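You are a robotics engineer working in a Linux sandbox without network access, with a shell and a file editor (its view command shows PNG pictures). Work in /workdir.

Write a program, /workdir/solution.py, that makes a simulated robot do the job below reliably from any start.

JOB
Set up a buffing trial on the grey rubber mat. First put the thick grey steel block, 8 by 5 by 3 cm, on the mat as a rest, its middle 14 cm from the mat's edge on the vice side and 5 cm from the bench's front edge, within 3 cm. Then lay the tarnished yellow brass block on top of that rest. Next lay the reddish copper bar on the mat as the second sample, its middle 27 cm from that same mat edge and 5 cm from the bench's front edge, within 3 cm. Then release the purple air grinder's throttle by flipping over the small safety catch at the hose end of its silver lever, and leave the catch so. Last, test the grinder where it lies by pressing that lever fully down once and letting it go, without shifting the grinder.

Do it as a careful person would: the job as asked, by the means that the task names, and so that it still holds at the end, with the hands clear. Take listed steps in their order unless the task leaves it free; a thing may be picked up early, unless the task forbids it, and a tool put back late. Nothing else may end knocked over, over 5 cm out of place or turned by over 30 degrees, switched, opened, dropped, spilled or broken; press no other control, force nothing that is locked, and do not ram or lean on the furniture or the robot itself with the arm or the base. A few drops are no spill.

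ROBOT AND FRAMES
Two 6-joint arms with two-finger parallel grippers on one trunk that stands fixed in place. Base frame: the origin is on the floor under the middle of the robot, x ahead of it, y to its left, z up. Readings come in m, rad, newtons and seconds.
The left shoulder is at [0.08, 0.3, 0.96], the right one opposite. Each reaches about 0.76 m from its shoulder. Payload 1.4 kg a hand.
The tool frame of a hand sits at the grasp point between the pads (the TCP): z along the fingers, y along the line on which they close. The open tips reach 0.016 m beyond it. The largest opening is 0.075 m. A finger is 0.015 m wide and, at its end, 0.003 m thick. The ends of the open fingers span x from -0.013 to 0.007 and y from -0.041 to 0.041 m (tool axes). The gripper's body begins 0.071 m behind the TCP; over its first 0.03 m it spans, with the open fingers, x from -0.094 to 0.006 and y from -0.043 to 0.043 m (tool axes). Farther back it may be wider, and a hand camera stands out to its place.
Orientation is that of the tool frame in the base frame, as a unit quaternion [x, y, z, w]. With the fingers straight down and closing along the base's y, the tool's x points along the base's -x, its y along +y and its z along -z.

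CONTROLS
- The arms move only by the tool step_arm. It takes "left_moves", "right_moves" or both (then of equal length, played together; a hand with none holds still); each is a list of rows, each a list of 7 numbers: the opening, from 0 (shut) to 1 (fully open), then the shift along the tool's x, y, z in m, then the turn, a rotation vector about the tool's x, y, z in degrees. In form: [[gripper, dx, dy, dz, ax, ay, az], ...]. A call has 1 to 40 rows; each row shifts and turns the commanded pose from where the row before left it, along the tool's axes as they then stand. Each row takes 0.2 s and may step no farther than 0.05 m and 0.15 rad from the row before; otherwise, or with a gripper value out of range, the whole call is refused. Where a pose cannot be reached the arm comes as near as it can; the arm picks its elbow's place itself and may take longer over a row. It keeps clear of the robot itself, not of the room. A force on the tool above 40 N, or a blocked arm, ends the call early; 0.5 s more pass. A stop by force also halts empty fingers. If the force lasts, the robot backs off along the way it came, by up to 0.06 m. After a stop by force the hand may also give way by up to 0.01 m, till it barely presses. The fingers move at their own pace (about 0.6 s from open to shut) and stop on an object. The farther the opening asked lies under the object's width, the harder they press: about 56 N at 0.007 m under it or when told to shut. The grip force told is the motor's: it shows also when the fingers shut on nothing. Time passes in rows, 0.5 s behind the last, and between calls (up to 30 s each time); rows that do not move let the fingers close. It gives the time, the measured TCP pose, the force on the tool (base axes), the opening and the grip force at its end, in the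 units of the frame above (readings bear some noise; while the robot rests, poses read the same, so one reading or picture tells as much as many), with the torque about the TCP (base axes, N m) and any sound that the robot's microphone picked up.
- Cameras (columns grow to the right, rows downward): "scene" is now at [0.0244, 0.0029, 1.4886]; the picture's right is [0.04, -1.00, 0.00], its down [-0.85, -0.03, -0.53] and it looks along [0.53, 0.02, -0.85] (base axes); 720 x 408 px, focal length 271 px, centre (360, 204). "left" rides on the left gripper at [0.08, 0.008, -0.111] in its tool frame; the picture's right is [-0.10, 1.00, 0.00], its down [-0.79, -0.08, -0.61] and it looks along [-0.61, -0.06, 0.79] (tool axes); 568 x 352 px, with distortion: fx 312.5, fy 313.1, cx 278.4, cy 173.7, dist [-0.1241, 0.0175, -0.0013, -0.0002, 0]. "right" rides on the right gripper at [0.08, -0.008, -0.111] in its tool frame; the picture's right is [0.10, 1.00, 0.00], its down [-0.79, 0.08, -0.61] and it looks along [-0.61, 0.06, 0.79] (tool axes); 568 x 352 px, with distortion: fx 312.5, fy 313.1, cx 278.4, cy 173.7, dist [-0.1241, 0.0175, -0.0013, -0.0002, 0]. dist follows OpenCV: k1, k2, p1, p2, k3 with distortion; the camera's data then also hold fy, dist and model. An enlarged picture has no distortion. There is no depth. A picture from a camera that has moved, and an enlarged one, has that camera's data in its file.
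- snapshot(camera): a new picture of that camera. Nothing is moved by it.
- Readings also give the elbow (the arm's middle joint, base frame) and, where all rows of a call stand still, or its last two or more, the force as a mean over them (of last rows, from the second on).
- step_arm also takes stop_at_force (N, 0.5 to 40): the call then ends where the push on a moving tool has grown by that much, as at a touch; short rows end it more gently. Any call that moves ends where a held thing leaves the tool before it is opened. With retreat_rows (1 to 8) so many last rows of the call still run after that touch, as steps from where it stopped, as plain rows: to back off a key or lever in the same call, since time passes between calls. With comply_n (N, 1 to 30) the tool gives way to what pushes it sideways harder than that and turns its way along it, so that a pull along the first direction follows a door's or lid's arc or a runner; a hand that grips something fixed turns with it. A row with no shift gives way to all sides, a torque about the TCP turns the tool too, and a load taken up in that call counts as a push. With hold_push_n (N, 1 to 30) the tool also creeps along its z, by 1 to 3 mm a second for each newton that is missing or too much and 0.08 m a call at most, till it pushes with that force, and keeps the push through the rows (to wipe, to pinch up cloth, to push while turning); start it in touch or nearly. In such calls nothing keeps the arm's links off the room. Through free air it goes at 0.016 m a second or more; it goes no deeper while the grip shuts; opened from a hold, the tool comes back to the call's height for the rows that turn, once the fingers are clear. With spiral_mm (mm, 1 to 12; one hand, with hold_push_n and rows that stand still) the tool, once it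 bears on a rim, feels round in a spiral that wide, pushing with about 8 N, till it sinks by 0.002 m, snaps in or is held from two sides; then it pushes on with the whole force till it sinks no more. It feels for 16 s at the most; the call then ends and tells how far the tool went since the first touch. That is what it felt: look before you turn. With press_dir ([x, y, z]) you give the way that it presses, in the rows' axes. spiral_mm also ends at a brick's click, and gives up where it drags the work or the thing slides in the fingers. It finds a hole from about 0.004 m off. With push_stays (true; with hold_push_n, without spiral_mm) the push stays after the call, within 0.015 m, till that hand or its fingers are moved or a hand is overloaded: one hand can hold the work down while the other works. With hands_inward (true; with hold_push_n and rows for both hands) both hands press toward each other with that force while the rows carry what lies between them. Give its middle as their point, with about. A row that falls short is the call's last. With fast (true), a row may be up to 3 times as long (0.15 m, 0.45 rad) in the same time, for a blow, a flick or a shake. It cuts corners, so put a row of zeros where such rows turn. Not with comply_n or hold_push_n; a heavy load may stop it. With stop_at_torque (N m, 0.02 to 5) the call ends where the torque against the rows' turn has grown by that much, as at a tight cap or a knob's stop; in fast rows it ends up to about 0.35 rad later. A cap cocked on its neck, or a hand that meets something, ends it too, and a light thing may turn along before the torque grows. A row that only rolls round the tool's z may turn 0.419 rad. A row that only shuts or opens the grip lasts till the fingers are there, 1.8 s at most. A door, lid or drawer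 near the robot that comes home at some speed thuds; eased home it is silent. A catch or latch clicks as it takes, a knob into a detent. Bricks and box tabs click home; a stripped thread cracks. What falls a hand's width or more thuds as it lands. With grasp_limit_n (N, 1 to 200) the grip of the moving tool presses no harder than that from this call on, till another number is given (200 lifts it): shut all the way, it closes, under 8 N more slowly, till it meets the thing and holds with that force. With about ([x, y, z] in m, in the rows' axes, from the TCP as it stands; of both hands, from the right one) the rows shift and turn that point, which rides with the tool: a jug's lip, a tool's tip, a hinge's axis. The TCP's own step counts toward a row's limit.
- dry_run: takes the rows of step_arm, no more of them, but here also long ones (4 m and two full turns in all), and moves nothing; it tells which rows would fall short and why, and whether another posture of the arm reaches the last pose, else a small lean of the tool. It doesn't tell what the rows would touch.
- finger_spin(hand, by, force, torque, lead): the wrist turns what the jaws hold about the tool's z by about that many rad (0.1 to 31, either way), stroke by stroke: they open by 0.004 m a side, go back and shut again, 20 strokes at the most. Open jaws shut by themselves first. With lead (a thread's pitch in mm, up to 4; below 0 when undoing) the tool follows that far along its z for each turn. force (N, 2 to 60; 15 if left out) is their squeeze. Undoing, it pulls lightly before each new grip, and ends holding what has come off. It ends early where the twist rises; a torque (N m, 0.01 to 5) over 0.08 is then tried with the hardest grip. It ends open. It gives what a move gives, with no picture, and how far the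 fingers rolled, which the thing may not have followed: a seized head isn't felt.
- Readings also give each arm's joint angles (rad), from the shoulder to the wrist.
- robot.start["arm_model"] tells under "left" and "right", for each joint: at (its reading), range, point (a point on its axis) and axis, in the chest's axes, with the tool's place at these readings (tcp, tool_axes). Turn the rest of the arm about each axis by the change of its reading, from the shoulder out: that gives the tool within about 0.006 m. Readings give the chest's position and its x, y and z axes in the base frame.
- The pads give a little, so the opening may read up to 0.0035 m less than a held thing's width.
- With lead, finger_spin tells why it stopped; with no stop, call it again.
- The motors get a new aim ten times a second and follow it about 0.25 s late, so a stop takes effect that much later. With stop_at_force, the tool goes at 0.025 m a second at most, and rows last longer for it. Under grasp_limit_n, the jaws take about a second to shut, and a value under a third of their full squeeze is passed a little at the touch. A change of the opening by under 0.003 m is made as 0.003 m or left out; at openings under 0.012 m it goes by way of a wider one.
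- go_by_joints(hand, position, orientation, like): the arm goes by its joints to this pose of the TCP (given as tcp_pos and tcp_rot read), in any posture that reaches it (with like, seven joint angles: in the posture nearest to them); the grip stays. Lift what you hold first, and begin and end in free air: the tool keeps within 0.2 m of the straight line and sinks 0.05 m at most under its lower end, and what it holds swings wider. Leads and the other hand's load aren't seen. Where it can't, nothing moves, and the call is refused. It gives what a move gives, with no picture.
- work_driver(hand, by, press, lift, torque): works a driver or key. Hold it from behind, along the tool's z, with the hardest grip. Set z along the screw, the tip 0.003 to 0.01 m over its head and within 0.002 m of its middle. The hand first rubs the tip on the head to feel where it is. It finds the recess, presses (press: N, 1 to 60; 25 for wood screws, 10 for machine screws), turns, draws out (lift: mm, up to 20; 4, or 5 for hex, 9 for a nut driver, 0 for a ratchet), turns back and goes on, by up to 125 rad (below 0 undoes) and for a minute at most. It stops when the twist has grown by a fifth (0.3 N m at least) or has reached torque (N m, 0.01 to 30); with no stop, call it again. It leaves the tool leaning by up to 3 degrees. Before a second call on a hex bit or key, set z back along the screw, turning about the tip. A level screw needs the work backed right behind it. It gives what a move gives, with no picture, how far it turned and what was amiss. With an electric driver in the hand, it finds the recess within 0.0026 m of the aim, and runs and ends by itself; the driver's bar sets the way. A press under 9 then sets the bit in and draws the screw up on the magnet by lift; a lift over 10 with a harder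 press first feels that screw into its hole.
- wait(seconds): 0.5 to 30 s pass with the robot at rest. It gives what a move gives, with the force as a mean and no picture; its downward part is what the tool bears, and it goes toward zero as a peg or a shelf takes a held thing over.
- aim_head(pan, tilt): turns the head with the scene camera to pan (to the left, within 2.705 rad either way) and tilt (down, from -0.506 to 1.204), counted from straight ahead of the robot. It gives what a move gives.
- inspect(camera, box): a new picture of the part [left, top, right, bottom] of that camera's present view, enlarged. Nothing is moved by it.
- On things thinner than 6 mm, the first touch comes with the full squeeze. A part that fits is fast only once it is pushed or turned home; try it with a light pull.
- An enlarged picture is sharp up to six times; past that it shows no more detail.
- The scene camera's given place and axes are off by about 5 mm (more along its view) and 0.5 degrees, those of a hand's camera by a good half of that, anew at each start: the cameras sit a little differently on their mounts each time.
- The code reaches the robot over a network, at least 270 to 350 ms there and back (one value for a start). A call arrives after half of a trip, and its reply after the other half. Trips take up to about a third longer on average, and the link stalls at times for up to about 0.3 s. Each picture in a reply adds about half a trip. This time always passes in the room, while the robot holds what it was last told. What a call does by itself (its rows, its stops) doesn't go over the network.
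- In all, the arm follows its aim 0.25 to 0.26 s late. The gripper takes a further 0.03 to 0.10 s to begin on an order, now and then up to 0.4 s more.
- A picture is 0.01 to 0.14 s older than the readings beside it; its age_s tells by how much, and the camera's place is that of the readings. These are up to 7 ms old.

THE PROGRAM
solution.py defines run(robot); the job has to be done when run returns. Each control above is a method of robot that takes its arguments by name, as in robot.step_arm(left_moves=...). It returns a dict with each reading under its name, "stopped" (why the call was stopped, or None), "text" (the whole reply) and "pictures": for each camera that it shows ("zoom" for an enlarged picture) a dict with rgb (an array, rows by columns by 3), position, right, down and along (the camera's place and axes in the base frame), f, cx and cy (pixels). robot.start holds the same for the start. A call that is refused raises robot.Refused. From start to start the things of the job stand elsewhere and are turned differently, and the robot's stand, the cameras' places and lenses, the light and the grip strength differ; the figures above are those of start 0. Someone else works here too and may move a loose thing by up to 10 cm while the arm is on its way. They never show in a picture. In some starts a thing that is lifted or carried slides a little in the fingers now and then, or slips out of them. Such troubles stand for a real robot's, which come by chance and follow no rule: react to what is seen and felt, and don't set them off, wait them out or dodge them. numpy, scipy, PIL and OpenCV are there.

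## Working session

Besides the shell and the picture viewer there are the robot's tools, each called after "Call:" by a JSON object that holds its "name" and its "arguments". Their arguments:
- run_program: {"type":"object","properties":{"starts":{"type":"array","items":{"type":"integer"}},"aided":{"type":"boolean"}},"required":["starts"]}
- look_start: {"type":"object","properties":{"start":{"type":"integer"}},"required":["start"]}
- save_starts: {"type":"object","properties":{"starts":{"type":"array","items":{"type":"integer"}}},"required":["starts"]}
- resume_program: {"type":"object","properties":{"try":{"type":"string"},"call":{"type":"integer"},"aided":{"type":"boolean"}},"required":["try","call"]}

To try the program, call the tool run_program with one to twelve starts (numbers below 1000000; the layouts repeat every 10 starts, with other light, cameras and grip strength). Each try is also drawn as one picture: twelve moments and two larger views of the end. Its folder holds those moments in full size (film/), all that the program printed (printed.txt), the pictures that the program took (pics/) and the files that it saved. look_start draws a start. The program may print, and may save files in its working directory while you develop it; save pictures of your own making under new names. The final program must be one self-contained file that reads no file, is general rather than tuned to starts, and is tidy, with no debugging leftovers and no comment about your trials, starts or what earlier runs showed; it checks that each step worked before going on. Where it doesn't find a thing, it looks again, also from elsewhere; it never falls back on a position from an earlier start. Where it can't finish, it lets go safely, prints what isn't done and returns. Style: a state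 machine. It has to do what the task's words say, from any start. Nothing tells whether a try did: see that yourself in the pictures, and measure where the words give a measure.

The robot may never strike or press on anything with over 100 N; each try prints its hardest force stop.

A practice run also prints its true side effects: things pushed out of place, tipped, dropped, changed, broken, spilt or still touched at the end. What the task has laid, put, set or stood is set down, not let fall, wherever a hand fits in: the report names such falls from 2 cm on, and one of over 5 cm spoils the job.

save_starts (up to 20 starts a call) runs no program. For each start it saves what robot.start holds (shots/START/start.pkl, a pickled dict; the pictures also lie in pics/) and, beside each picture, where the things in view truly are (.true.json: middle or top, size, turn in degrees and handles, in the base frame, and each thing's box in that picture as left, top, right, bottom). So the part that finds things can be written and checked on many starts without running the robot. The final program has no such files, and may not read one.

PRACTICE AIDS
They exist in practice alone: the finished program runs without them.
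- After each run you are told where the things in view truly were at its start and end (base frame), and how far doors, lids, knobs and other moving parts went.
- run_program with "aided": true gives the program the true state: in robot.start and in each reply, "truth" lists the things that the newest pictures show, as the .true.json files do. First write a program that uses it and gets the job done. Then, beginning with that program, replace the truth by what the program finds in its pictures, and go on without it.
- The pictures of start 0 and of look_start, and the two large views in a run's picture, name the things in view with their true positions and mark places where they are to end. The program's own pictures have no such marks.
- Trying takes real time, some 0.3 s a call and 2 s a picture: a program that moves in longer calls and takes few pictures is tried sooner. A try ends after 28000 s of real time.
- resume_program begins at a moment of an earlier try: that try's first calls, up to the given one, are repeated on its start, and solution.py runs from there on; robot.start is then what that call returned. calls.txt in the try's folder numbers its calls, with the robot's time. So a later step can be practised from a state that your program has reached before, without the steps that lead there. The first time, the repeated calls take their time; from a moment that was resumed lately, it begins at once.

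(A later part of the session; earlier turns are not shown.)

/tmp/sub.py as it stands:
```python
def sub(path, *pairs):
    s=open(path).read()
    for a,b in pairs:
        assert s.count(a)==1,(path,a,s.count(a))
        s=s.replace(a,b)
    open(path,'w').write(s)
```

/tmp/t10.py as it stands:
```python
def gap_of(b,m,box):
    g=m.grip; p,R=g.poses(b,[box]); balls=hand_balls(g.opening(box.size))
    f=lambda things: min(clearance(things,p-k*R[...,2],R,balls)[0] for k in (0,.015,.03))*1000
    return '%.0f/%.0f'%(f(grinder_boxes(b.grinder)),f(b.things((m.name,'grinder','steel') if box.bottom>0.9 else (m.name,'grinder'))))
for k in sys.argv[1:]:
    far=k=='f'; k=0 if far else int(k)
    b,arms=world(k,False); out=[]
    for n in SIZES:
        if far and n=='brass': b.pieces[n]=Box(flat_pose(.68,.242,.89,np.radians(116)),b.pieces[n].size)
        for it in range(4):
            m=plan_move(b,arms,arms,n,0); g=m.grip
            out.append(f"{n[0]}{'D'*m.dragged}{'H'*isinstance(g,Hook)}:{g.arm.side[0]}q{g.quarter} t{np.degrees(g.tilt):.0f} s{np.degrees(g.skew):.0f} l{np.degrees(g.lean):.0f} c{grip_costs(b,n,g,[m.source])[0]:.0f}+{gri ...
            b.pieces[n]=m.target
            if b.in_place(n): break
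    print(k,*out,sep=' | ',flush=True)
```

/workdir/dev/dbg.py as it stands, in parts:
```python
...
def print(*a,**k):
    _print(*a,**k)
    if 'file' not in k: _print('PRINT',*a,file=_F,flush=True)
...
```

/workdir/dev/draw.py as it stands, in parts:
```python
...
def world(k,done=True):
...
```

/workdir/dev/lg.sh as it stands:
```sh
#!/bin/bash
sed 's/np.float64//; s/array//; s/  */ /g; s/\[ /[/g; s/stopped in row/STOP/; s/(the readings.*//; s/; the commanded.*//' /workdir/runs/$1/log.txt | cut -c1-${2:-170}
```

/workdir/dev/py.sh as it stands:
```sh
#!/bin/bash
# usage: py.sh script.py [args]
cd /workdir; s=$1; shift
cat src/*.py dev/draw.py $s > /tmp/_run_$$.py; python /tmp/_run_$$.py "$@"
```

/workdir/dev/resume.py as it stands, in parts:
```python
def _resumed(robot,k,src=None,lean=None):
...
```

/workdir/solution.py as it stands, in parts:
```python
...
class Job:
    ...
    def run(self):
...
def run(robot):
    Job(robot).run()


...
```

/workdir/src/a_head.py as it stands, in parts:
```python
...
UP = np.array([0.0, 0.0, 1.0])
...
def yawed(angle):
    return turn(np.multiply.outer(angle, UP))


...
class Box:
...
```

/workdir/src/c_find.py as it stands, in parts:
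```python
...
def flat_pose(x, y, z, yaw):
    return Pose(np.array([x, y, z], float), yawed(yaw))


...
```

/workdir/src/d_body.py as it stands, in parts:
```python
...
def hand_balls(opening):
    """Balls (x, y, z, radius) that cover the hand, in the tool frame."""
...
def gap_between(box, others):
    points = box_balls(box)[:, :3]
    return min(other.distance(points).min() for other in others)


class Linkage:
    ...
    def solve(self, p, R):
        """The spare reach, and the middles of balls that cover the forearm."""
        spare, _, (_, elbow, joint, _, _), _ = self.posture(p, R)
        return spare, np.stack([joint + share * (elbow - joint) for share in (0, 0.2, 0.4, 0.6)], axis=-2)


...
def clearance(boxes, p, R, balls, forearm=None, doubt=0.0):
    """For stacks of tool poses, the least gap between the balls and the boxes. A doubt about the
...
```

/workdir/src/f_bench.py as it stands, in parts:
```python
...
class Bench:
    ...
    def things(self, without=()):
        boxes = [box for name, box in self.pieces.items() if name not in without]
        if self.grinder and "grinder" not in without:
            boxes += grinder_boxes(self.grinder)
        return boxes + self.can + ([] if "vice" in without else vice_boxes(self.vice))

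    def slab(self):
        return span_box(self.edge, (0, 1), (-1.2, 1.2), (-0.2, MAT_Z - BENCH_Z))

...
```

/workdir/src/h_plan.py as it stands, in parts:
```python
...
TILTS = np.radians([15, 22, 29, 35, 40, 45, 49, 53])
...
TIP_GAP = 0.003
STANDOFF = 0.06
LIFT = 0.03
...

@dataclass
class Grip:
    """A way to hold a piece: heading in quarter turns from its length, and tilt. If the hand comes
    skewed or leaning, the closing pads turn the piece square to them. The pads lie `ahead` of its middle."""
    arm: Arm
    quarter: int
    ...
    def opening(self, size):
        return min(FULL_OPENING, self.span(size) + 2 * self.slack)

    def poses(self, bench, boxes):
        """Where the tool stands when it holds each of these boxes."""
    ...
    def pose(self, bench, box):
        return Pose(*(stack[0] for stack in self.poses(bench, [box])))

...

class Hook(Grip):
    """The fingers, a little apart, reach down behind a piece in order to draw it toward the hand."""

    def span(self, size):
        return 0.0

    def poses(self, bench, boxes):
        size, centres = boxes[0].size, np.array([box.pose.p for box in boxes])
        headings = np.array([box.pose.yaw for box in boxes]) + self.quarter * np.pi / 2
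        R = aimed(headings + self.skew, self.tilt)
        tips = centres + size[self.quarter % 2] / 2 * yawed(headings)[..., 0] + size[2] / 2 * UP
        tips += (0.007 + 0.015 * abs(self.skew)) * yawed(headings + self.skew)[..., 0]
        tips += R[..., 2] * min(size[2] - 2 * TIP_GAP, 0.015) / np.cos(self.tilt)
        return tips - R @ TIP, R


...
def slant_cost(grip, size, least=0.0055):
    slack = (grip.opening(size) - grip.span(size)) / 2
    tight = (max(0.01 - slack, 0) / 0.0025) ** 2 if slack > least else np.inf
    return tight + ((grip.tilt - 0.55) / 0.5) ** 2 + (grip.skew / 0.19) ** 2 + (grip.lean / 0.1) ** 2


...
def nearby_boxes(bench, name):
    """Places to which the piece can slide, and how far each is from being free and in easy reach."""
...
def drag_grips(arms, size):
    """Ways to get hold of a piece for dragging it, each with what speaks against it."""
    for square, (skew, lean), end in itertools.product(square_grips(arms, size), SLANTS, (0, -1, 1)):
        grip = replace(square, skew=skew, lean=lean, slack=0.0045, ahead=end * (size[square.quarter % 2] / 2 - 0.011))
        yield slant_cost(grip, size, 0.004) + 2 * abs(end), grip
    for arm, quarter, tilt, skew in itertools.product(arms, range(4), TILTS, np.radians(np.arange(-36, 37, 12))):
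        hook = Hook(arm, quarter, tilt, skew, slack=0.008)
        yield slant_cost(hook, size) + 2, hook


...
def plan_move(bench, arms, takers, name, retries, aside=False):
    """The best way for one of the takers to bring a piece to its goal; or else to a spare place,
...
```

```bash
cd /workdir; cat > /tmp/t11.py <<'E'
b,arms=world(0,False)
m=plan_move(b,arms,arms,'steel',0); b.pieces['steel']=m.target
n='brass'; b.pieces[n]=Box(flat_pose(.68,.242,.89,np.radians(116)),b.pieces[n].size)
src=b.pieces[n]
print('gap',gap_between(src,b.things((n,))), [round(gap_between(src,[t]),3) for t in b.things((n,))])
T,c=nearby_boxes(b,n)
print([(np.round((t.pose.p-src.pose.p)[:2]*1000),round(k,1)) for t,k in zip(T,c)])
rows=[]
for cost,g in drag_grips(arms,src.size):
    if not isinstance(g,Hook) or g.arm.side!='left': continue
    p,R=g.poses(b,[src])
    sp=np.minimum.reduce([g.arm.solve(at, R)[0] for at in (p, p + LIFT * UP, p - STANDOFF * R[..., 2])])[0]
    if sp<-0.01: continue
    balls=hand_balls(g.opening(src.size))
    gap=clearance(b.things((n,)),p,R,balls)[0]
    print(g.quarter,round(np.degrees(g.tilt)),round(np.degrees(g.skew)),'spare %.3f gap %.3f'%(sp,gap), np.round(p[0],3))
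E
dev/py.sh /tmp/t11.py
```

```text
gap 0.008220611409188852 [np.float64(0.286), np.float64(0.105), np.float64(0.14), np.float64(0.191), np.float64(0.257), np.float64(0.111), np.float64(0.079), np.float64(0.294), np.float64(0.042), np.float64(0.009), np.float64(0.008), np.float64(0.037), np.float64(0.154), np.float64(0.205), np.float64(0.152), np.float64(0.253), np.float64(0.218), np.float64(0.301), np.float64(0.313), np.float64(0.382)]
[(array([45.,  0.]), np.float64(52.4)), (array([-43.,  12.]), np.float64(20.0)), (array([-45.,   0.]), np.float64(19.6)), (array([-43., -12.]), np.float64(20.0)), (array([-39., -23.]), np.float64(21.2)), (array([-32., -32.]), np.float64(23.1)), (array([-22., -39.]), np.float64(25.7)), (array([-12., -43.]), np.float64(29.0)), (array([  0., -45.]), np.float64(32.7)), (array([ 12., -43.]), np.float64(36.6)), (array([ 22., -39.]), np.float64(40.4)), (array([ 32., -32.]), np.float64(43.9)), (array([ 39., -23.]), np.float64(46.6)), (array([ 43., -12.]), np.float64(48.7))]
2 49 36 spare -0.008 gap 0.010 [0.716 0.203 0.898]
2 53 24 spare -0.004 gap -0.002 [0.712 0.199 0.898]
2 53 36 spare 0.005 gap 0.009 [0.718 0.202 0.898]
3 49 -36 spare 0.001 gap -0.011 [0.719 0.244 0.898]
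3 49 -24 spare 0.004 gap -0.009 [0.716 0.249 0.898]
3 49 -12 spare 0.001 gap -0.014 [0.713 0.253 0.898]
3 49 0 spare -0.007 gap -0.015 [0.708 0.256 0.898]
3 53 -36 spare 0.016 gap -0.010 [0.721 0.244 0.898]
3 53 -24 spare 0.018 gap -0.009 [0.718 0.249 0.898]
3 53 -12 spare 0.015 gap -0.012 [0.714 0.254 0.898]
3 53 0 spare 0.006 gap -0.012 [0.71  0.257 0.898]
```

```bash
cd /workdir; PYTHONPATH=/tmp python - <<'E'
from sub import sub
sub('src/h_plan.py',
('''class Hook(Grip):
    """The fingers, a little apart, reach down behind a piece in order to draw it toward the hand."""
''','''@dataclass
class Hook(Grip):
    """The fingers, a little apart, reach down behind a piece in order to draw it toward the hand."""
    beside: float = 0.0
'''),
('''        tips = centres + size[self.quarter % 2] / 2 * yawed(headings)[..., 0] + size[2] / 2 * UP
''','''        tips = centres + yawed(headings) @ (size[self.quarter % 2] / 2, self.beside, size[2] / 2)
'''),
('''    for arm, quarter, tilt, skew in itertools.product(arms, range(4), TILTS, np.radians(np.arange(-36, 37, 12))):
        hook = Hook(arm, quarter, tilt, skew, slack=0.008)
        yield slant_cost(hook, size) + 2, hook
''','''    tilts, skews = np.radians(np.arange(22, 59, 6)), np.radians(np.arange(-36, 37, 12))
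    for arm, quarter, tilt, skew, end in itertools.product(arms, range(4), tilts, skews, (0, -1, 1)):
        hook = Hook(arm, quarter, tilt, skew, slack=0.008, beside=end * (size[1 - quarter % 2] / 2 - 0.011))
        yield slant_cost(hook, size) + 2 + 300 * abs(hook.beside), hook
'''))
E
time dev/py.sh /tmp/t10.py 1 3 f
```

```text
1 | s:lq0 t45 s0 l0 c0+2 g60/40 y-83  | bDH:lq3 t46 s12 l0 c2+inf g23/24 y45 [-43.  12.] | b:lq0 t45 s0 l0 c0+0 g23/28 y-68  | c:lq0 t29 s0 l0 c3+0 g60/11 y30  | c:rq0 t49 s0 l0 c0+0 g51/60 y68 
3 | s:lq0 t45 s0 l0 c0+2 g60/60 y-83  | bDH:lq0 t46 s-12 l0 c8+1 g10/42 y36 [-45.   0.] | b:lq0 t49 s0 l0 c1+0 g15/60 y-75  | c:lq0 t35 s0 l0 c7+0 g60/8 y30  | c:rq0 t49 s0 l0 c0+0 g51/60 y68 Traceback (most recent call last):
  File "/tmp/_run_11754.py", line 2282, in <module>
    m=plan_move(b,arms,arms,n,0); g=m.grip
                                    ^^^^^^
AttributeError: 'NoneType' object has no attribute 'grip'

real	1m15.120s
user	1m12.462s
sys	0m2.729s
```

```bash
cd /workdir; cat >> /tmp/t11.py <<'E'
print('---')
for cost,g in drag_grips(arms,src.size):
    if not isinstance(g,Hook) or g.arm.side!='left': continue
    p,R=g.poses(b,[src])
    sp=np.minimum.reduce([g.arm.solve(at, R)[0] for at in (p, p + LIFT * UP, p - STANDOFF * R[..., 2])])[0]
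    if sp<0.008: continue
    balls=hand_balls(g.opening(src.size))
    gaps=[clearance([t],p,R,balls)[0] for t in b.things((n,))]
    body=clearance([b.slab()]+b.things(),p,R,balls[balls[:,2]<-0.06])[0]
    arm_=min(clearance(b.things((n,)),p-k*R[...,2],R,balls,g.arm.solve(p-k*R[...,2],R)[1],0.02)[0] for k in (0,.03,.06))
    print(g.quarter,round(np.degrees(g.tilt)),round(np.degrees(g.skew)),g.beside,'spare %.3f gap %.3f [%d] body %.3f arm %.3f'%(sp,min(gaps),np.argmin(gaps),body,arm_))
E
dev/py.sh /tmp/t11.py | sed -n '/---/,$p'; sed -n '/^def hand_balls/,/^def between/p' src/d_body.py
```

```text
---
2 58 24 0.0 spare 0.011 gap -0.002 [9] body -0.007 arm -0.004
2 58 24 -0.004 spare 0.014 gap 0.002 [9] body -0.007 arm -0.001
2 58 36 0.0 spare 0.021 gap 0.009 [9] body -0.007 arm 0.003
2 58 36 -0.004 spare 0.024 gap 0.012 [9] body -0.007 arm 0.003
2 58 36 0.004 spare 0.018 gap 0.006 [10] body -0.007 arm 0.003
3 52 -36 0.0 spare 0.012 gap -0.010 [10] body -0.010 arm -0.012
3 52 -36 0.019 spare 0.021 gap -0.023 [10] body -0.023 arm -0.026
3 52 -24 0.0 spare 0.015 gap -0.009 [10] body -0.009 arm -0.012
3 52 -24 0.019 spare 0.024 gap -0.021 [10] body -0.021 arm -0.023
3 52 -12 0.0 spare 0.012 gap -0.013 [10] body -0.013 arm -0.015
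3 52 -12 0.019 spare 0.022 gap -0.020 [10] body -0.020 arm -0.022
3 52 0 0.019 spare 0.013 gap -0.023 [10] body -0.016 arm -0.025
3 58 -36 0.0 spare 0.032 gap -0.010 [10] body -0.010 arm -0.013
3 58 -36 -0.019 spare 0.023 gap 0.003 [10] body -0.007 arm 0.001
3 58 -36 0.019 spare 0.041 gap -0.023 [10] body -0.023 arm -0.025
3 58 -24 0.0 spare 0.035 gap -0.009 [10] body -0.009 arm -0.012
3 58 -24 -0.019 spare 0.025 gap 0.008 [10] body -0.007 arm 0.005
3 58 -24 0.019 spare 0.044 gap -0.024 [10] body -0.024 arm -0.026
3 58 -12 0.0 spare 0.031 gap -0.011 [10] body -0.011 arm -0.013
3 58 -12 -0.019 spare 0.020 gap 0.006 [10] body -0.007 arm 0.003
3 58 -12 0.019 spare 0.041 gap -0.019 [10] body -0.017 arm -0.022
3 58 0 0.0 spare 0.021 gap -0.007 [10] body -0.007 arm -0.010
3 58 0 -0.019 spare 0.009 gap -0.010 [6] body -0.010 arm -0.021
3 58 0 0.019 spare 0.032 gap -0.018 [10] body -0.017 arm -0.020
3 58 12 0.019 spare 0.011 gap -0.014 [10] body -0.012 arm -0.020
def hand_balls(opening):
    """Balls (x, y, z, radius) that cover the hand, in the tool frame."""
    balls = []
    for z, far, thick in FINGER:
        for x in np.linspace(0.006, far, 2 + int((0.006 - far) / 0.016)):
            for side in (-1, 1):
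                balls += [(x, side * (opening / 2 + out), z, 0.0) for out in (0.0, thick)]
    for x, y in itertools.product(np.linspace(-0.094, 0.006, 6), np.linspace(-0.044, 0.044, 5)):
        balls += [(x, y, -0.072, 0.0), (x, y, -0.1, 0.0)]
    balls += [(-0.044, 0, z, 0.032) for z in (-0.12, -0.145)]
    balls += [(x, 0, -0.167, 0.04) for x in (-0.044, -0.09)]
    balls += [(x, 0, -0.128, 0.007) for x in (0.0, 0.02, 0.04, 0.06)]
    balls.append((0.083, 0, -0.128, 0.014))
    return np.array(balls)


def box_balls(box):
    """Points on a box's edges and faces, in the form of hand_balls."""
    steps = [np.linspace(-s / 2, s / 2, 2 + int(s / 0.018)) for s in box.size]
    points = box.pose.to_world(list(itertools.product(*steps)))
    return np.column_stack([points, np.zeros(len(points))])


def gap_between(box, others):
    points = box_balls(box)[:, :3]
    return min(other.distance(points).min() for other in others)


class Linkage:
    """Closed-form postures of one arm."""

    STIFFNESS = np.array([80, 80, 80, 10, 10, 10])  # N m per rad
    FRICTION = np.array([4, 0, 9, 8, 6, 4.5]) / 1000  # how far a turning joint trails, in rad
    FRICTION_BY_REACH = np.array([0, 0.024, 0, 0, 0, 0])

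    def __init__(self, model, chest):
        points, axes = np.array(model["point"]) + chest, np.array(model["axis"])
        self.limits = np.array(model["range"])[[1, 3, 4, 5, 6]]
        self.base = np.array([*points[0, :2], points[1, 2]])
        self.offset = np.linalg.norm(points[1] - self.base)
        self.upper, self.fore = np.linalg.norm(np.diff(points[2:5], axis=0), axis=1)
        along = np.linalg.lstsq(np.column_stack([axes[5], -axes[6]]), points[6] - points[5], rcond=None)[0]
        wrist = points[5] + along[0] * axes[5]
        self.link = np.linalg.norm(wrist - points[4])
        self.wrist = np.array(model["tool_axes"]) @ (wrist - model["tcp"] - chest)
        bend = np.arccos(unit(points[3] - points[2]) @ unit(points[4] - points[3]))
        self.crook = model["at"][3] - bend
        self.drag = 0.9  # the share of the friction that commands allow for

    def posture(self, p, R):
        """For stacks of tool poses: the spare reach (m, below 0 out of reach), then the angles,
        places and axes of the joints from the shoulder to the roll."""
        wrist = p + R @ self.wrist
        out = unit((wrist - self.base) * (1, 1, 0))
        across = np.cross(UP, out)
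        fingers = R[..., 2]
        aside = (fingers * across).sum(axis=-1)
        flat = unit(fingers - aside[..., None] * across)
        joint = wrist - self.link * flat
        radial = ((joint - self.base) * out).sum(axis=-1) - self.offset
        rise = joint[..., 2] - self.base[2]
        span = np.hypot(radial, rise)
        cosine = (span ** 2 - self.upper ** 2 - self.fore ** 2) / (2 * self.upper * self.fore)
        bend = np.arccos(np.clip(cosine, -1, 1))
        shoulder = np.arctan2(radial, rise) - np.arctan2(self.fore * np.sin(bend),
                                                         self.upper + self.fore * np.cos(bend))
        pitch = np.arctan2((flat * out).sum(axis=-1), flat[..., 2]) % (2 * np.pi)
        level = np.cross(across, flat)
        roll = np.arctan2((R[..., 1] * level).sum(axis=-1), (R[..., 0] * level).sum(axis=-1))
        angles = np.stack([shoulder, bend + self.crook, pitch - shoulder - bend - self.crook,
                           np.pi / 2 + np.arcsin(aside), roll], axis=-1)
        room = np.minimum(angles - self.limits[:, 0], self.limits[:, 1] - angles).min(axis=-1)
        spare = np.minimum.reduce([self.upper + self.fore - span, 0.15 * room, radial - 0.135])
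        root = self.base + self.offset * out
        elbow = root + self.upper * (np.sin(shoulder)[..., None] * out + np.cos(shoulder)[..., None] * UP)
        return spare, angles, (root, elbow, joint, wrist, wrist), (across, across, across, level, fingers)

    def joints(self, p, R):
        """The places and axes of all six joints, and the tool's shift and turn for a turn of each."""
        _, _, places, axes = self.posture(p, R)
        places, axes = (np.stack(np.broadcast_arrays(*stack), axis=-2) for stack in ((self.base, *places), (UP, *axes)))
        return places, axes, np.concatenate([np.cross(axes, p[..., None, :] - places), axes], axis=-1)

    def sliding(self, before, a, b):
        """Which way each joint has last turned (-1 to 1), after a move from a to b."""
        turns = np.linalg.lstsq(self.joints(b.p, b.R)[2].T, a.step_to(b), rcond=1e-3)[0]
        return np.clip(before + turns / 0.003, -1, 1)

    def braced(self, pose, push, sliding=0.0):
        """The command under which the springy joints reach the pose and there exert this force (N)."""
        places, axes, motions = self.joints(pose.p, pose.R)
        gives = motions[:, :3] @ push / self.STIFFNESS
        friction = self.FRICTION + self.FRICTION_BY_REACH * abs(motions[1, 2]) + 0.07 * np.abs(gives) * (push[2] > 0)
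        for place, axis, angle in reversed(list(zip(places, axes, gives + self.drag * sliding * friction))):
            pose = pose.nudged(np.r_[0, 0, 0, axis * angle], place)
        return pose

    def sag(self, p, R, weight):
        """For stacks of tool poses, how far at most the tool hangs below its command under a load."""
        motions = self.joints(p, R)[2][..., :3]
        levers = motions[..., 2]
        angles = (1.12 * weight / self.STIFFNESS + self.FRICTION_BY_REACH) * levers + self.FRICTION * np.sign(levers)
        return np.linalg.norm((angles[..., None] * motions).sum(axis=-2), axis=-1)

    def solve(self, p, R):
        """The spare reach, and the middles of balls that cover the forearm."""
        spare, _, (_, elbow, joint, _, _), _ = self.posture(p, R)
        return spare, np.stack([joint + share * (elbow - joint) for share in (0, 0.2, 0.4, 0.6)], axis=-2)


class Calibration:
    """How far a hand truly is from its readings. Part of that comes from the joints' zeros and so
    changes with the posture; the rest is taken to stay as last seen."""

    PRIOR = np.r_[np.radians([1.2, 0.5, 0.5, 2.5, 1.5, 1.5]), np.repeat((0.006, 0.009), 3)]
    DRIFT = np.r_[np.zeros(6), np.repeat((0.0015, 0.005), 3)]

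    def __init__(self, linkage):
        self.linkage = linkage
        self.flaws, self.doubt = np.zeros(12), np.diag(self.PRIOR ** 2)

    def error(self, p, R):
        return self.flaws[:6] @ self.linkage.joints(p, R)[2] + self.flaws[6:]

    def as_read(self, p, R):
        error = self.error(p, R)
        return p - error[..., :3], turn(-error[..., 3:]) @ R

    def as_true(self, reading):
        pose = reading
        for _ in range(3):
            pose = reading.nudged(self.error(pose.p, pose.R), reading.p)
        return pose

    def correct(self, reading, pose):
        """Takes in that the hand, at this reading, was seen at this pose."""
        effects = np.vstack([self.linkage.joints(pose.p, pose.R)[2], np.eye(6)])
        self.doubt += np.diag(self.DRIFT ** 2)
        gain = self.doubt @ effects @ np.linalg.inv(effects.T @ self.doubt @ effects)
        self.flaws += gain @ (reading.step_to(pose) - self.flaws @ effects)
        self.doubt -= gain @ effects.T @ self.doubt


def clearance(boxes, p, R, balls, forearm=None, doubt=0.0):
    """For stacks of tool poses, the least gap between the balls and the boxes. A doubt about the
    tool's orientation (rad) takes off more of it the farther a ball is from the fingertips."""
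    points = p[:, None] + balls[:, :3] @ R.transpose(0, 2, 1)
    radii = balls[:, 3] + doubt * np.linalg.norm(balls[:, :3], axis=1)
    if forearm is not None:
        points = np.concatenate([points, forearm], axis=1)
        radii = np.r_[radii, [0.045] * forearm.shape[1]]
    gap = np.full(len(p), 0.06)
    for box in boxes:
        near = np.flatnonzero(box.distance(p) < 0.4)
        if len(near):
            gap[near] = np.minimum(gap[near], (box.distance(points[near]) - radii).min(axis=1))
    return gap


def between(a, b, step=0.012, swing=0.07):
```

```bash
cd /workdir; PYTHONPATH=/tmp python - <<'E'
from sub import sub
sub('src/h_plan.py',
('np.radians(np.arange(22, 59, 6)), np.radians(np.arange(-36, 37, 12))','np.radians([22, 30, 38, 46, 52, 55]), np.radians(np.arange(-36, 37, 12))'),
('min(size[2] - 2 * TIP_GAP, 0.015) / np.cos(self.tilt)','min(size[2] - 2 * TIP_GAP, 0.011) / np.cos(self.tilt)'))
E
time dev/py.sh /tmp/t10.py f; cat dev/resume.py; cat dev/trace.py | head -80
```

```text
0 | s:lq0 t22 s10 l0 c1+2 g60/29 y-75  | bDH:lq3 t55 s-24 l0 c54+inf g35/8 y-64 [-45.   0.] | b:lq3 t45 s0 l-12 c12+1 g16/20 y-75  | c:lq0 t45 s0 l0 c3+1 g60/11 y-68 
def _resumed(robot,k,src=None,lean=None):
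    s=_pk.load(open(f'/workdir/shots/{k%20}/start.pkl','rb'))
    robot.start.setdefault('arm_model',s['arm_model']); robot.start['pictures']=s['pictures']
    job=_T['job']=Job(robot); job.ROUNDS=_T.get('rounds',9)
    def begin():
        for arm in job.arms: arm.set_opening(FULL_OPENING); calibrate_mount(arm)
        job.bench=job.head.find_bench()
        if src:
            b=[m for t,m in _pk.load(open(f'/workdir/runs/{src}/log.pkl','rb')) if t=='match'][-1]['bench']
            job.bench.pieces={n:Box(Pose(*x[0]),x[1]) for n,x in b['pieces'].items()}
        return job.survey
    job.begin=begin
    return job
def _state(arm,g,tag=''):
    T={x['name']:x for x in arm.reply.get('truth') or []}
    txt=[l for l in arm.reply['text'].split('\n') if not l.startswith(('left_','right_','clock','chest','head','left joints','right joints','pictures','stops so'))]
    c=T.get('throttle safety catch',{}); d=T.get('air die grinder',{}).get('centre'); d and _T.setdefault('g0',d); d=d or (0,0,0)
    say('  ',tag,'tip',g.to_local(arm.tip if tag in('twist','leave') or arm.width<0.05 else arm.pose.to_world(FINGER_BACK))*1000,'w%.1f'%(arm.width*1000),'F%.1f'%np.linalg.norm(arm.push),np.array(arm.reply[arm.side+'_ft_force']),'c',c.get('now'),'l',T.get('throttle lever',{}).get('now'),'g',(np.array(d)-_T.get('g0',d))@g.R*1000,'roll',round(np.degrees(np.arcsin(c.get('axis',(0,0,0))[2]))),*txt)
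def _p2(r,t,arm,*a,**k):
    fr=_sys._getframe(2); names=[]
    while fr: names.append(fr.f_code.co_name); fr=fr.f_back
    for n in ('twist_catch','leave_catch','press','steer_to'):
        if n in names: _state(arm,rolled(_T['job'].bench.grinder,0),n[:5]); break
_wrap(Arm,'play',_p2)
_wrap(None,'plan_touch',lambda r,t,*a: say('TOUCH',r[0].side,Rotation.from_matrix(r[1].R).as_euler('ZXY',degrees=True)))
def experiment(robot):
    job=_T['job']=Job(robot); job.ROUNDS=_T.get("rounds",20); job.run()
real	0m32.644s
user	0m30.695s
sys	0m2.141s
```

```bash
cd /workdir; cat > /tmp/e1.py <<'E'
def experiment(robot): _resumed(robot,100).run()
E
dev/build.sh dev/trace.py dev/resume.py /tmp/e1.py; cat dev/build.sh; tail -5 solution.py
```

```text
#!/bin/bash
cd /workdir; cat src/*.py dev/dbg.py "$@" > solution.py; python -m py_compile solution.py && rm -rf __pycache__
            job.bench.pieces={n:Box(Pose(*x[0]),x[1]) for n,x in b['pieces'].items()}
        return job.survey
    job.begin=begin
    return job
def experiment(robot): _resumed(robot,100).run()
```

Call:
{"name": "resume_program", "arguments": {"try": "050_start100", "call": 63, "aided": true}}

```text
start 100: the program ran to its end; ended at 906 s after 255 calls; force stops 0; side effects: none; picture: runs/055_start100/film.png
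truly, at the start (base frame, m): rough steel block middle [0.453, 0.228, 0.895], turned -55.0 degrees; rubber bench mat top [0.475, -0.16, 0.888], turned -90.0 degrees; tarnished brass block middle [0.605, 0.217, 0.89], turned 121.0 degrees; tarnished copper bar middle [0.508, 0.307, 0.888], turned 0.0 degrees; throttle lever middle [0.551, 0.001, 0.942], turned to -0.0 degrees (shut 0.0, open 10.0); vice handle middle [0.274, 0.438, 0.933], turned to -39.4 degrees (shut 0.0, open 360.0); vice jaw middle [0.368, 0.438, 0.955], slid to -0.0004 (shut -0.036, open 0.07); vice tommy bar middle [0.271, 0.48, 0.882], slid to -0.0 (shut 0.0, open 0.132); air hose coupler middle [0.53, -0.097, 0.908], turned -12.0 degrees; fine buffing disc middle [0.585, 0.157, 0.909], turned -12.0 degrees; grinder spindle middle [0.581, 0.136, 0.909], turned to 0.0 degrees (shut 0.0, open 360.0); coupler locking sleeve middle [0.534, -0.076, 0.908], slid to -0.0 (shut 0.0, open 0.005); rubber bench mat middle [0.631, -0.244, 0.884], turned -91.0 degrees; lamp power switch middle [0.379, 0.0, 0.767], turned to 14.0 degrees (shut -14.0, open 14.0); air die grinder middle [0.552, 0.007, 0.912], turned -12.0 degrees; stainless rag can middle [0.7, 0.34, 0.971], turned -90.0 degrees
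truly, at the end (base frame, m): rough steel block middle [0.445, -0.026, 0.903], turned -75.0 degrees; rubber bench mat top [0.475, -0.16, 0.888], turned -90.0 degrees; tarnished brass block middle [0.677, 0.208, 0.89], turned 111.0 degrees; tarnished copper bar middle [0.508, 0.307, 0.888], turned 0.0 degrees; throttle safety catch middle [0.543, -0.037, 0.948], turned to -0.0 degrees (shut 0.0, open 65.0); throttle lever middle [0.551, 0.001, 0.942], turned to -0.0 degrees (shut 0.0, open 10.0); vice handle middle [0.274, 0.438, 0.933], turned to -39.4 degrees (shut 0.0, open 360.0); vice tommy bar middle [0.271, 0.48, 0.882], slid to -0.0 (shut 0.0, open 0.132); aluminium workpiece middle [0.38, 0.435, 1.023], turned -90.0 degrees; vice jaw middle [0.368, 0.438, 0.955], slid to -0.0004 (shut -0.036, open 0.07)
truly, parts that move: throttle lever turns from 0 (shut) to 10 (open) degrees: -0 at the start, -0 to -0 on the way, -0 at the end; vice handle turns from 0 (shut) to 360 (open) degrees: -39.4 at the start, -39.4 to -39.4 on the way, -39.4 at the end; vice jaw slides from -36 (shut) to 70 (open) mm: -0.4 at the start, -0.4 to -0.4 on the way, -0.4 at the end; vice tommy bar slides from 0 (shut) to 132 (open) mm: -0 at the start, -0 to -0 on the way, -0 at the end; grinder spindle turns from 0 (shut) to 360 (open) degrees: 0 at the start, 0 to 0 on the way, 0 at the end; coupler locking sleeve slides from 0 (shut) to 5 (open) mm: -0 at the start, -0 to -0 on the way, -0 at the end; lamp power switch turns from -14 (shut) to 14 (open) degrees: 14 at the start, 14 to 14 on the way, 14 at the end; throttle safety catch turns from 0 (shut) to 65 (open) degrees: -0 at the start, -0 to -0 on the way, -0 at the end
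carry: the left arm was stopped in row 4 (left hand): the held thing left the tool; the commanded pose is now the measured one
carry: no clear way was found for the left hand
carry: no clear way was found for the left hand
carry: no clear way was found for the left hand
carry: no clear way was found for the left hand
carry: no clear way was found for the left hand
grip: the brass is not in the hand
Not done: brass, copper, catch, lever
```

```bash
cd /workdir; dev/lg.sh 055_start100 200 | head -120
```

```text
 t136.7 l set_opening<begin n1 p[191.6 488.7 1059.2] lag[0.5 -0.4 0. ][0. 0. 0.] w74.9 
MOUNT d01 left None [-2.7 -1.8 4.5]
 t140.1 r set_opening<begin n1 p[191.6 -492.3 1061.3] lag[0. 0. 0.][0. 0. 0.] w75.0 
MOUNT d02 right None [-1.7 0.1 -3.9]
HEIGHT 2.5
 confirm steel 0.91 [-0.2 0.5 0. ]
 confirm steel 0.91 [0.1 0.3 0. ]
 confirm steel 0.72 [8.2 -3.8 0. ]
 confirm brass 0.95 [0. -0.2 -0. ]
 confirm brass 0.95 [-0.1 0. -0. ]
 confirm brass 0.95 [0. -0.2 -0. ]
 confirm copper 0.92 [0.1 0. 0. ]
 confirm copper 0.92 [11.3 0.1 0. ]
 confirm copper 0.79 [1.8 3.6 -2.5]
SURVEY d03 37s edge [400.5 109.8 880. ] -0.7 vice [1.2 321.1 -0. ] grinder (([159. , -89.3, 29. ]), '78 roll -1 lean -12') steel[49.3 -141.5 23. ]-75 brass[280.7 129.5 10. ]-65 copper[107.1 191.7 8. ]
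PLAN DRAG HOOK brass a0 left q 3 t55 s-24 l0 to [235.7 129. 10. ] 115 14s
 t189.5 l set_opening<look_out n1 p[191.9 489. 1059.5] lag[0.8 -0.1 0.3][0. 0. -0.1] w74.9 T[680. 242. 890.]
 t196.1 l follow<travel n21 p[586.1 234.9 1019.7] lag[0.2 0.8 2.3][-0. -0.2 0.1] w74.9 T[680. 242. 890.]
MATCH d04 True firm 0.95 err [-0.9 -1.6 -3.9][-1.3 1.7 0.8] step 4.3 2.3 seen 0.05
REFIND brass (([0., 0., 0.]), (0.8), np.float64(0.95))
PLAN DRAG HOOK brass a0 left q 3 t55 s-24 l0 to [235.7 129. 10. ] 116 14s
 t214.5 l set_opening<reach n1 p[585.2 232.4 1015.2] lag[0.2 -0.1 1.7][-0.1 -0.1 0.1] w15.7 T[680. 242. 890.]
 t216.7 l follow<travel n5 p[676.8 225.5 935.6] lag[0.2 1. 0.6][-0.2 0.4 -0.2] w15.7 T[680. 242. 890.]
MATCH d05 True firm 0.96 err [3.8 -3.3 -8.4][-0.7 1.8 0.2] step 5.2 0.7 seen 0.80
REFIND brass (([-0.8, 0.4, 0. ]), (-0.1), np.float64(0.93))
 t221.9 l close_in<approach n5 p[701. 224.3 918.6] lag[1.4 -0.4 2. ][-0.1 -0.2 -0.3] w15.7 T[680. 242. 890.]
 t223.8 l close_in<approach n5 p[718.8 226.1 905.1] lag[1.9 -0.7 2. ][-0.1 0.1 -0.3] w15.7 T[680. 242. 890.]
 t225.0 l close_in<approach n2 p[723.8 226.4 899.9] lag[0.8 -0.7 1.3][-0.1 0.2 -0.3] w15.7 T[680. 242. 890.]
 t228.3 l close_in<drag n12 p[686.1 225.5 908. ] lag[7.8 -1.7 9.6][-0.4 -1.9 -0.3] w15.8 T[664. 246. 890.]
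 t230.0 l close_in<drag n3 p[683.8 225.7 908. ] lag[11.1 -2.2 16.2][-0.7 -3.5 -0.2] w15.8 T[663. 247. 890.]
 t231.8 l relax<drag n3 p[687.4 224.4 915.6] lag[3.6 -1.3 7.6][-0.4 -0.8 -0.2] w15.7 T[663. 247. 890.]
 t233.9 l follow<park n6 p[647.1 223. 953.6] lag[2. -0.6 -0.6][-0.3 0.2 -0.2] w15.7 T[663. 247. 890.]
 t241.2 l follow<travel n24 p[198.7 478. 1057.9] lag[0.2 2.2 1.7][-0.3 -0.1 -0.2] w15.7 T[663. 247. 890.]
 confirm steel 0.91 [0. -0.1 0. ]
 confirm brass 0.57 [1.7 -5. -0. ]
 confirm brass 0.95 [-0.2 0.1 0. ]
 confirm copper 0.92 [-0.1 -0.1 -0. ]
SURVEY d06 13s edge [400.5 109.8 880. ] -0.7 vice [1.2 321.1 -0. ] grinder (([159. , -89.3, 29. ]), '77 roll -1 lean -12') steel[49.3 -141.7 23. ]-75 brass[263. 133.7 10. ]-70 copper[107. 191.7 8. ]0
PLAN DRAG HOOK brass a0 left q 2 t52 s36 l0 to [223.8 155.8 10. ] 110 15s
 t263.9 l set_opening<look_out n1 p[198.8 478.1 1058.5] lag[0.3 2.3 2.2][-0.4 -0.2 -0.1] w74.9 T[663. 247. 890.]
 t271.7 l follow<travel n27 p[570.9 261. 1020. ] lag[0.7 1.3 2.7][-0.1 -0.2 -0.1] w74.9 T[663. 247. 890.]
MATCH d07 True firm 0.98 err [1.1 -6.8 -6.1][0.1 1.8 1.9] step 2.3 1.6 seen 0.06
REFIND brass (([0.1, 0.1, -0. ]), (0.3), np.float64(0.95))
PLAN DRAG brass a-4 left q 3 t53 s0 l-12 to [219.4 144.9 10. ] 110 14s
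 t290.4 l set_opening<reach n1 p[571.4 258. 1019.1] lag[1.4 0.5 1.7][-0.2 0.1 -0.2] w71.9 T[663. 247. 890.]
 t293.2 l follow<travel n7 p[606.4 228.1 939.9] lag[1.8 0. 2.6][-0. -0.2 0. ] w71.9 T[663. 247. 890.]
MATCH d08 True firm 0.98 err [3.4 -5.7 -8.5][0.3 1.3 1. ] step 1.0 0.3 seen 0.52
REFIND brass (([-0.6, -0. , 0. ]), (-0.2), np.float64(0.9))
 t298.5 l close_in<approach n7 p[626.5 233.2 917.8] lag[-0.1 -0.3 0.3][0.1 -0. -0.2] w71.9 T[663. 247. 890.]
 t300.3 l close_in<approach n5 p[647.7 237. 909.1] lag[2.3 0.6 2.7][-0.1 -0.4 -0.3] w71.9 T[663. 247. 890.]
 t301.6 l close_in<approach n2 p[650.3 237.3 901.8] lag[1. 0.5 2.5][-0.2 -0.3 -0.2] w71.9 T[663. 247. 890.]
 t303.4 l set_opening<grip n1 p[650.3 237.4 901.7] lag[1. 0.6 2.4][-0.1 -0.1 -0.2] w60.5 T[664. 245. 890.]
 t306.7 l close_in<drag n12 p[609.4 247. 902.2] lag[3.6 -1.4 2.9][-0.1 -0.4 -0.7] w60.5 T[623. 254. 890.]
 t308.1 l close_in<drag n1 p[606.9 248. 902.2] lag[3.1 -2. 3.4][-0.1 -0.6 -0.8] w60.5 T[620. 255. 890.]
 t309.8 l relax<drag n3 p[606.7 247.7 902.4] lag[-0.2 -0.3 0.1][-0. 0.2 -0.6] w60.5 T[620. 255. 890.]
 t311.1 l set_opening<let_go n1 p[607.6 248. 903.3] lag[0.7 0. 1. ][-0.1 -0.1 -0.5] w71.5 T[620. 255. 890.]
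 t313.3 l follow<park n6 p[568.7 239.6 944.6] lag[0.9 -1.4 -0.1][0.2 -0.2 -0.1] w71.5 T[620. 255. 890.]
 t320.3 l follow<travel n22 p[198.8 476.3 1054.2] lag[0.3 1.8 -1.6][-0.3 0.1 0.1] w71.5 T[620. 255. 890.]
 confirm steel 0.91 [0. 0. -0.]
 confirm brass 0.97 [0.3 -3.5 0. ]
 confirm copper 0.92 [0. 0.1 0. ]
SURVEY d09 11s edge [400.5 109.8 880. ] -0.7 vice [1.2 321.1 -0. ] grinder (([159. , -89.2, 29. ]), '78 roll -1 lean -12') steel[49.3 -141.6 23. ]-75 brass[219.8 141.4 10. ]-70 copper[107. 191.7 8. ]0
PLAN brass a0 left q 3 t49 s0 l-6 to [49.3 -141.6 48. ] 105 4s
 t330.5 l set_opening<look_out n1 p[198.5 476.2 1053.8] lag[-0. 1.7 -2. ][-0.3 0.1 -0.3] w75.0 T[620. 255. 890.]
 t335.8 l follow<travel n17 p[529.4 222.5 1021.1] lag[1.1 -1.7 3.7][-0.3 -0.2 -0.2] w75.0 T[620. 255. 890.]
MATCH d10 True firm 0.97 err [2.9 -3.7 -8.7][-0.5 0.9 1. ] step 3.2 1.3 seen 0.08
REFIND brass (([0.5, -0.9, -0. ]), (0.3), np.float64(0.97))
PLAN brass a0 left q 3 t45 s0 l-6 to [49.3 -141.6 48. ] 105 4s
 t344.0 l set_opening<reach n1 p[531.4 224. 1019.5] lag[1.4 -2. 4. ][-0.2 -0.3 -0.1] w75.0 T[620. 255. 890.]
 t346.1 l follow<travel n4 p[576.5 236. 947.2] lag[1.4 0.2 5.4][-0. -0.2 -0. ] w75.0 T[620. 255. 890.]
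MATCH d11 True firm 0.98 err [1.4 -7.1 -6.7][-0.3 1.2 0.1] step 5.0 0.8 seen 0.10
REFIND brass (([-0. , 0.8, 0. ]), (-0.7), np.float64(0.96))
 t353.1 l close_in<approach n8 p[595.1 241.6 918.7] lag[-0. 0.1 1.2][-0.3 0. 0.2] w75.0 T[620. 255. 890.]
 t355.0 l close_in<approach n5 p[612. 245.8 906.1] lag[1. 0.2 2.1][-0.4 -0.2 0. ] w75.0 T[620. 255. 890.]
 t356.2 l close_in<approach n2 p[616.5 246.7 900.4] lag[1.1 -0.1 2.9][-0.2 -0.2 -0. ] w75.0 T[620. 255. 890.]
 t358.1 l set_opening<grip n1 p[616.6 246.9 900.1] lag[1.2 0.1 2.6][-0.3 -0.2 0.1] w60.0 T[620. 254. 890.]
 t361.9 l lift<lift n15 p[617. 246. 925.9] lag[1. -0.5 -2.6][0.1 0.2 -0.1] w60.0 T[620. 257. 915.]
 t365.6 l follow<travel n23 p[598.8 199.1 958.9] lag[184.2 244.2 -36.1][0.4 -2.9 5.5] w0.0 STOP 4 (left hand): the held thing left the tool
PRINT carry: the left arm was STOP 4 (left hand): the held thing left the tool
 t366.9 l relax<recover n2 p[598.7 199.1 959. ] lag[-0.1 0. 0.1][-0. -0. 0.1] w0.0 T[619. 244. 890.]
 t368.5 l set_opening<let_go n1 p[598.7 199.1 959. ] lag[-0.1 0. 0.1][0. 0. 0.] w74.6 T[619. 244. 890.]
 t370.8 l follow<park n6 p[561.7 186.7 998.9] lag[-1.6 -0.9 -5.6][0.4 1. 0.1] w74.6 T[619. 244. 890.]
 t377.0 l follow<travel n19 p[195.8 475.4 1053.6] lag[-2.3 0.8 -2.6][-0.5 0.1 -0. ] w74.6 T[619. 244. 890.]
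 confirm steel 0.91 [0.2 0. 0. ]
 confirm brass 0.97 [-0.9 -10.6 0. ]
 confirm copper 0.92 [0.1 0. 0. ]
SURVEY d12 11s edge [400.5 109.8 880. ] -0.7 vice [1.2 321.1 -0. ] grinder (([159. , -89.3, 29. ]), '78 roll -1 lean -12') steel[49.5 -141.6 23. ]-75 brass[219.6 130.7 10. ]-64 copper[107.1 191.7 8. ]
PLAN brass a0 left q 3 t45 s0 l-12 to [49.5 -141.6 48. ] 105 10s
 t392.7 l set_opening<look_out n1 p[195.7 475.5 1053.5] lag[-2.4 0.9 -2.7][-0.5 0.2 -0. ] w74.6 T[619. 244. 890.]
 t398.6 l follow<travel n19 p[564.4 222.9 987.4] lag[-1.5 -0.9 3.7][0.2 -0.2 -0. ] w74.6 T[619. 244. 890.]
MATCH d13 True firm 0.97 err [1. -1.8 -6.8][-1.1 0.6 0.4] step 5.5 1.0 seen 0.07
REFIND brass (([0.6, -0.4, -0. ]), (0.1), np.float64(0.97))
PLAN brass a0 left q 3 t45 s0 l-12 to [49.5 -141.6 48. ] 105 13s
 t416.6 l set_opening<reach n1 p[565.6 227.9 986.2] lag[-1. -1.1 4. ][0.1 -0.3 -0.1] w74.6 T[619. 244. 890.]
 t418.4 l follow<travel n4 p[572.4 224.6 945.2] lag[0.1 -0.2 0.5][-0. 0.1 0.1] w74.6 T[619. 244. 890.]
MATCH d14 True firm 0.99 err [1.2 -3.7 -7.3][-0.7 1.1 -0.4] step 2.4 0.6 seen 0.16
REFIND brass (([0.1, 0. , 0. ]), (0.0), np.float64(0.97))
 t425.0 l close_in<approach n7 p[594.2 231.6 925.5] lag[0.3 0.4 1.2][0. 0.1 0. ] w74.6 T[619. 244. 890.]
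 t426.9 l close_in<approach n5 p[608.1 232.6 909. ] lag[-0.3 -1.1 1.4][0.1 0. -0. ] w74.6 T[619. 244. 890.]
 t428.2 l close_in<approach n2 p[613. 235.7 902. ] lag[-1.7 -0.9 0.1][0.1 0. -0.1] w74.6 T[619. 244. 890.]
 t429.9 l close_in<settle n1 p[615.9 235.8 903.3] lag[0.2 -0.7 0.4][-0.1 -0.1 -0.1] w74.6 T[619. 244. 890.]
 t431.3 l close_in<settle n1 p[615.1 235.9 903.5] lag[0.6 -0.4 0.7][0.2 0. -0. ] w74.6 T[619. 244. 890.]
 t433.2 l set_opening<grip n1 p[614.4 236.6 902.8] lag[-0.1 0.3 -0. ][0.2 0.3 -0. ] w60.5 T[620. 242. 890.]
 t438.8 l lift<lift n24 p[614.6 232.4 930.4] lag[0.2 -1.7 -1.8][0. 0.3 -0.3] w60.5 T[619. 241. 917.]
PRINT carry: no clear way was found for the left hand
 t446.9 l follow<travel n4 p[587.6 221.8 958.3] lag[-1.5 0.2 -2.3][0. 0.5 0.1] w60.5 T[593. 231. 946.]
LOAD d15 [-3.7 -1. 0.2] [-0. -3.7 0. ] 0.84
MATCH d16 True firm 0.98 err [1.1 -3.8 -6.6][-0.4 0.8 -0.4] step 1.1 0.4 seen 0.04
 t453.2 l close_in<sink n8 p[620.6 234.2 938.3] lag[0.2 -0.7 2.2][-0.2 -0.1 -0.2] w60.4 T[625. 241. 925.]
 t454.9 l close_in<sink n3 p[618.9 235.3 922.2] lag[0.3 -0.6 0.3][-0.1 -0.3 -0. ] w60.4 T[624. 242. 909.]
 t458.0 l relax<lay n11 p[623.3 235. 907.9] lag[4. -0.6 5.1][-0.4 -1.4 0.1] w60.4 T[628. 242. 895.]
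 t460.2 l set_opening<let_go n1 p[623.3 234. 908.6] lag[4. -1.6 5.8][-0.4 -1.4 0.1] w75.0 T[629. 239. 890.]
 t462.3 l follow<park n6 p[591.5 217.2 953.1] lag[0.8 -1.5 -2.2][0.1 0.6 -0.1] w75.0 T[629. 239. 890.]
 t469.0 l follow<travel n21 p[196.5 478.1 1054.7] lag[-0.9 0.2 -1.9][-0.3 0.1 -0.1] w75.0 T[629. 239. 890.]
 confirm steel 0.91 [-0.2 0.1 -0. ]
 confirm brass 0.97 [9.1 -4.8 0. ]
 confirm copper 0.92 [-0.1 0. -0. ]
SURVEY d17 11s edge [400.5 109.8 880. ] -0.7 vice [1.2 321.1 -0. ] grinder (([159.1, -89.3, 29. ]), '77 roll -1 lean -12') steel[49.2 -141.6 23. ]-75 brass[229.4 125.7 10. ]-65 copper[107. 191.7 8. ]0
PLAN brass a0 left q 3 t45 s0 l-12 to [49.2 -141.6 48. ] 105 11s
 t485.9 l set_opening<look_out n1 p[196.7 478.3 1054.9] lag[-0.7 0.4 -1.7][-0.3 0.1 -0.1] w75.0 T[629. 239. 890.]
```

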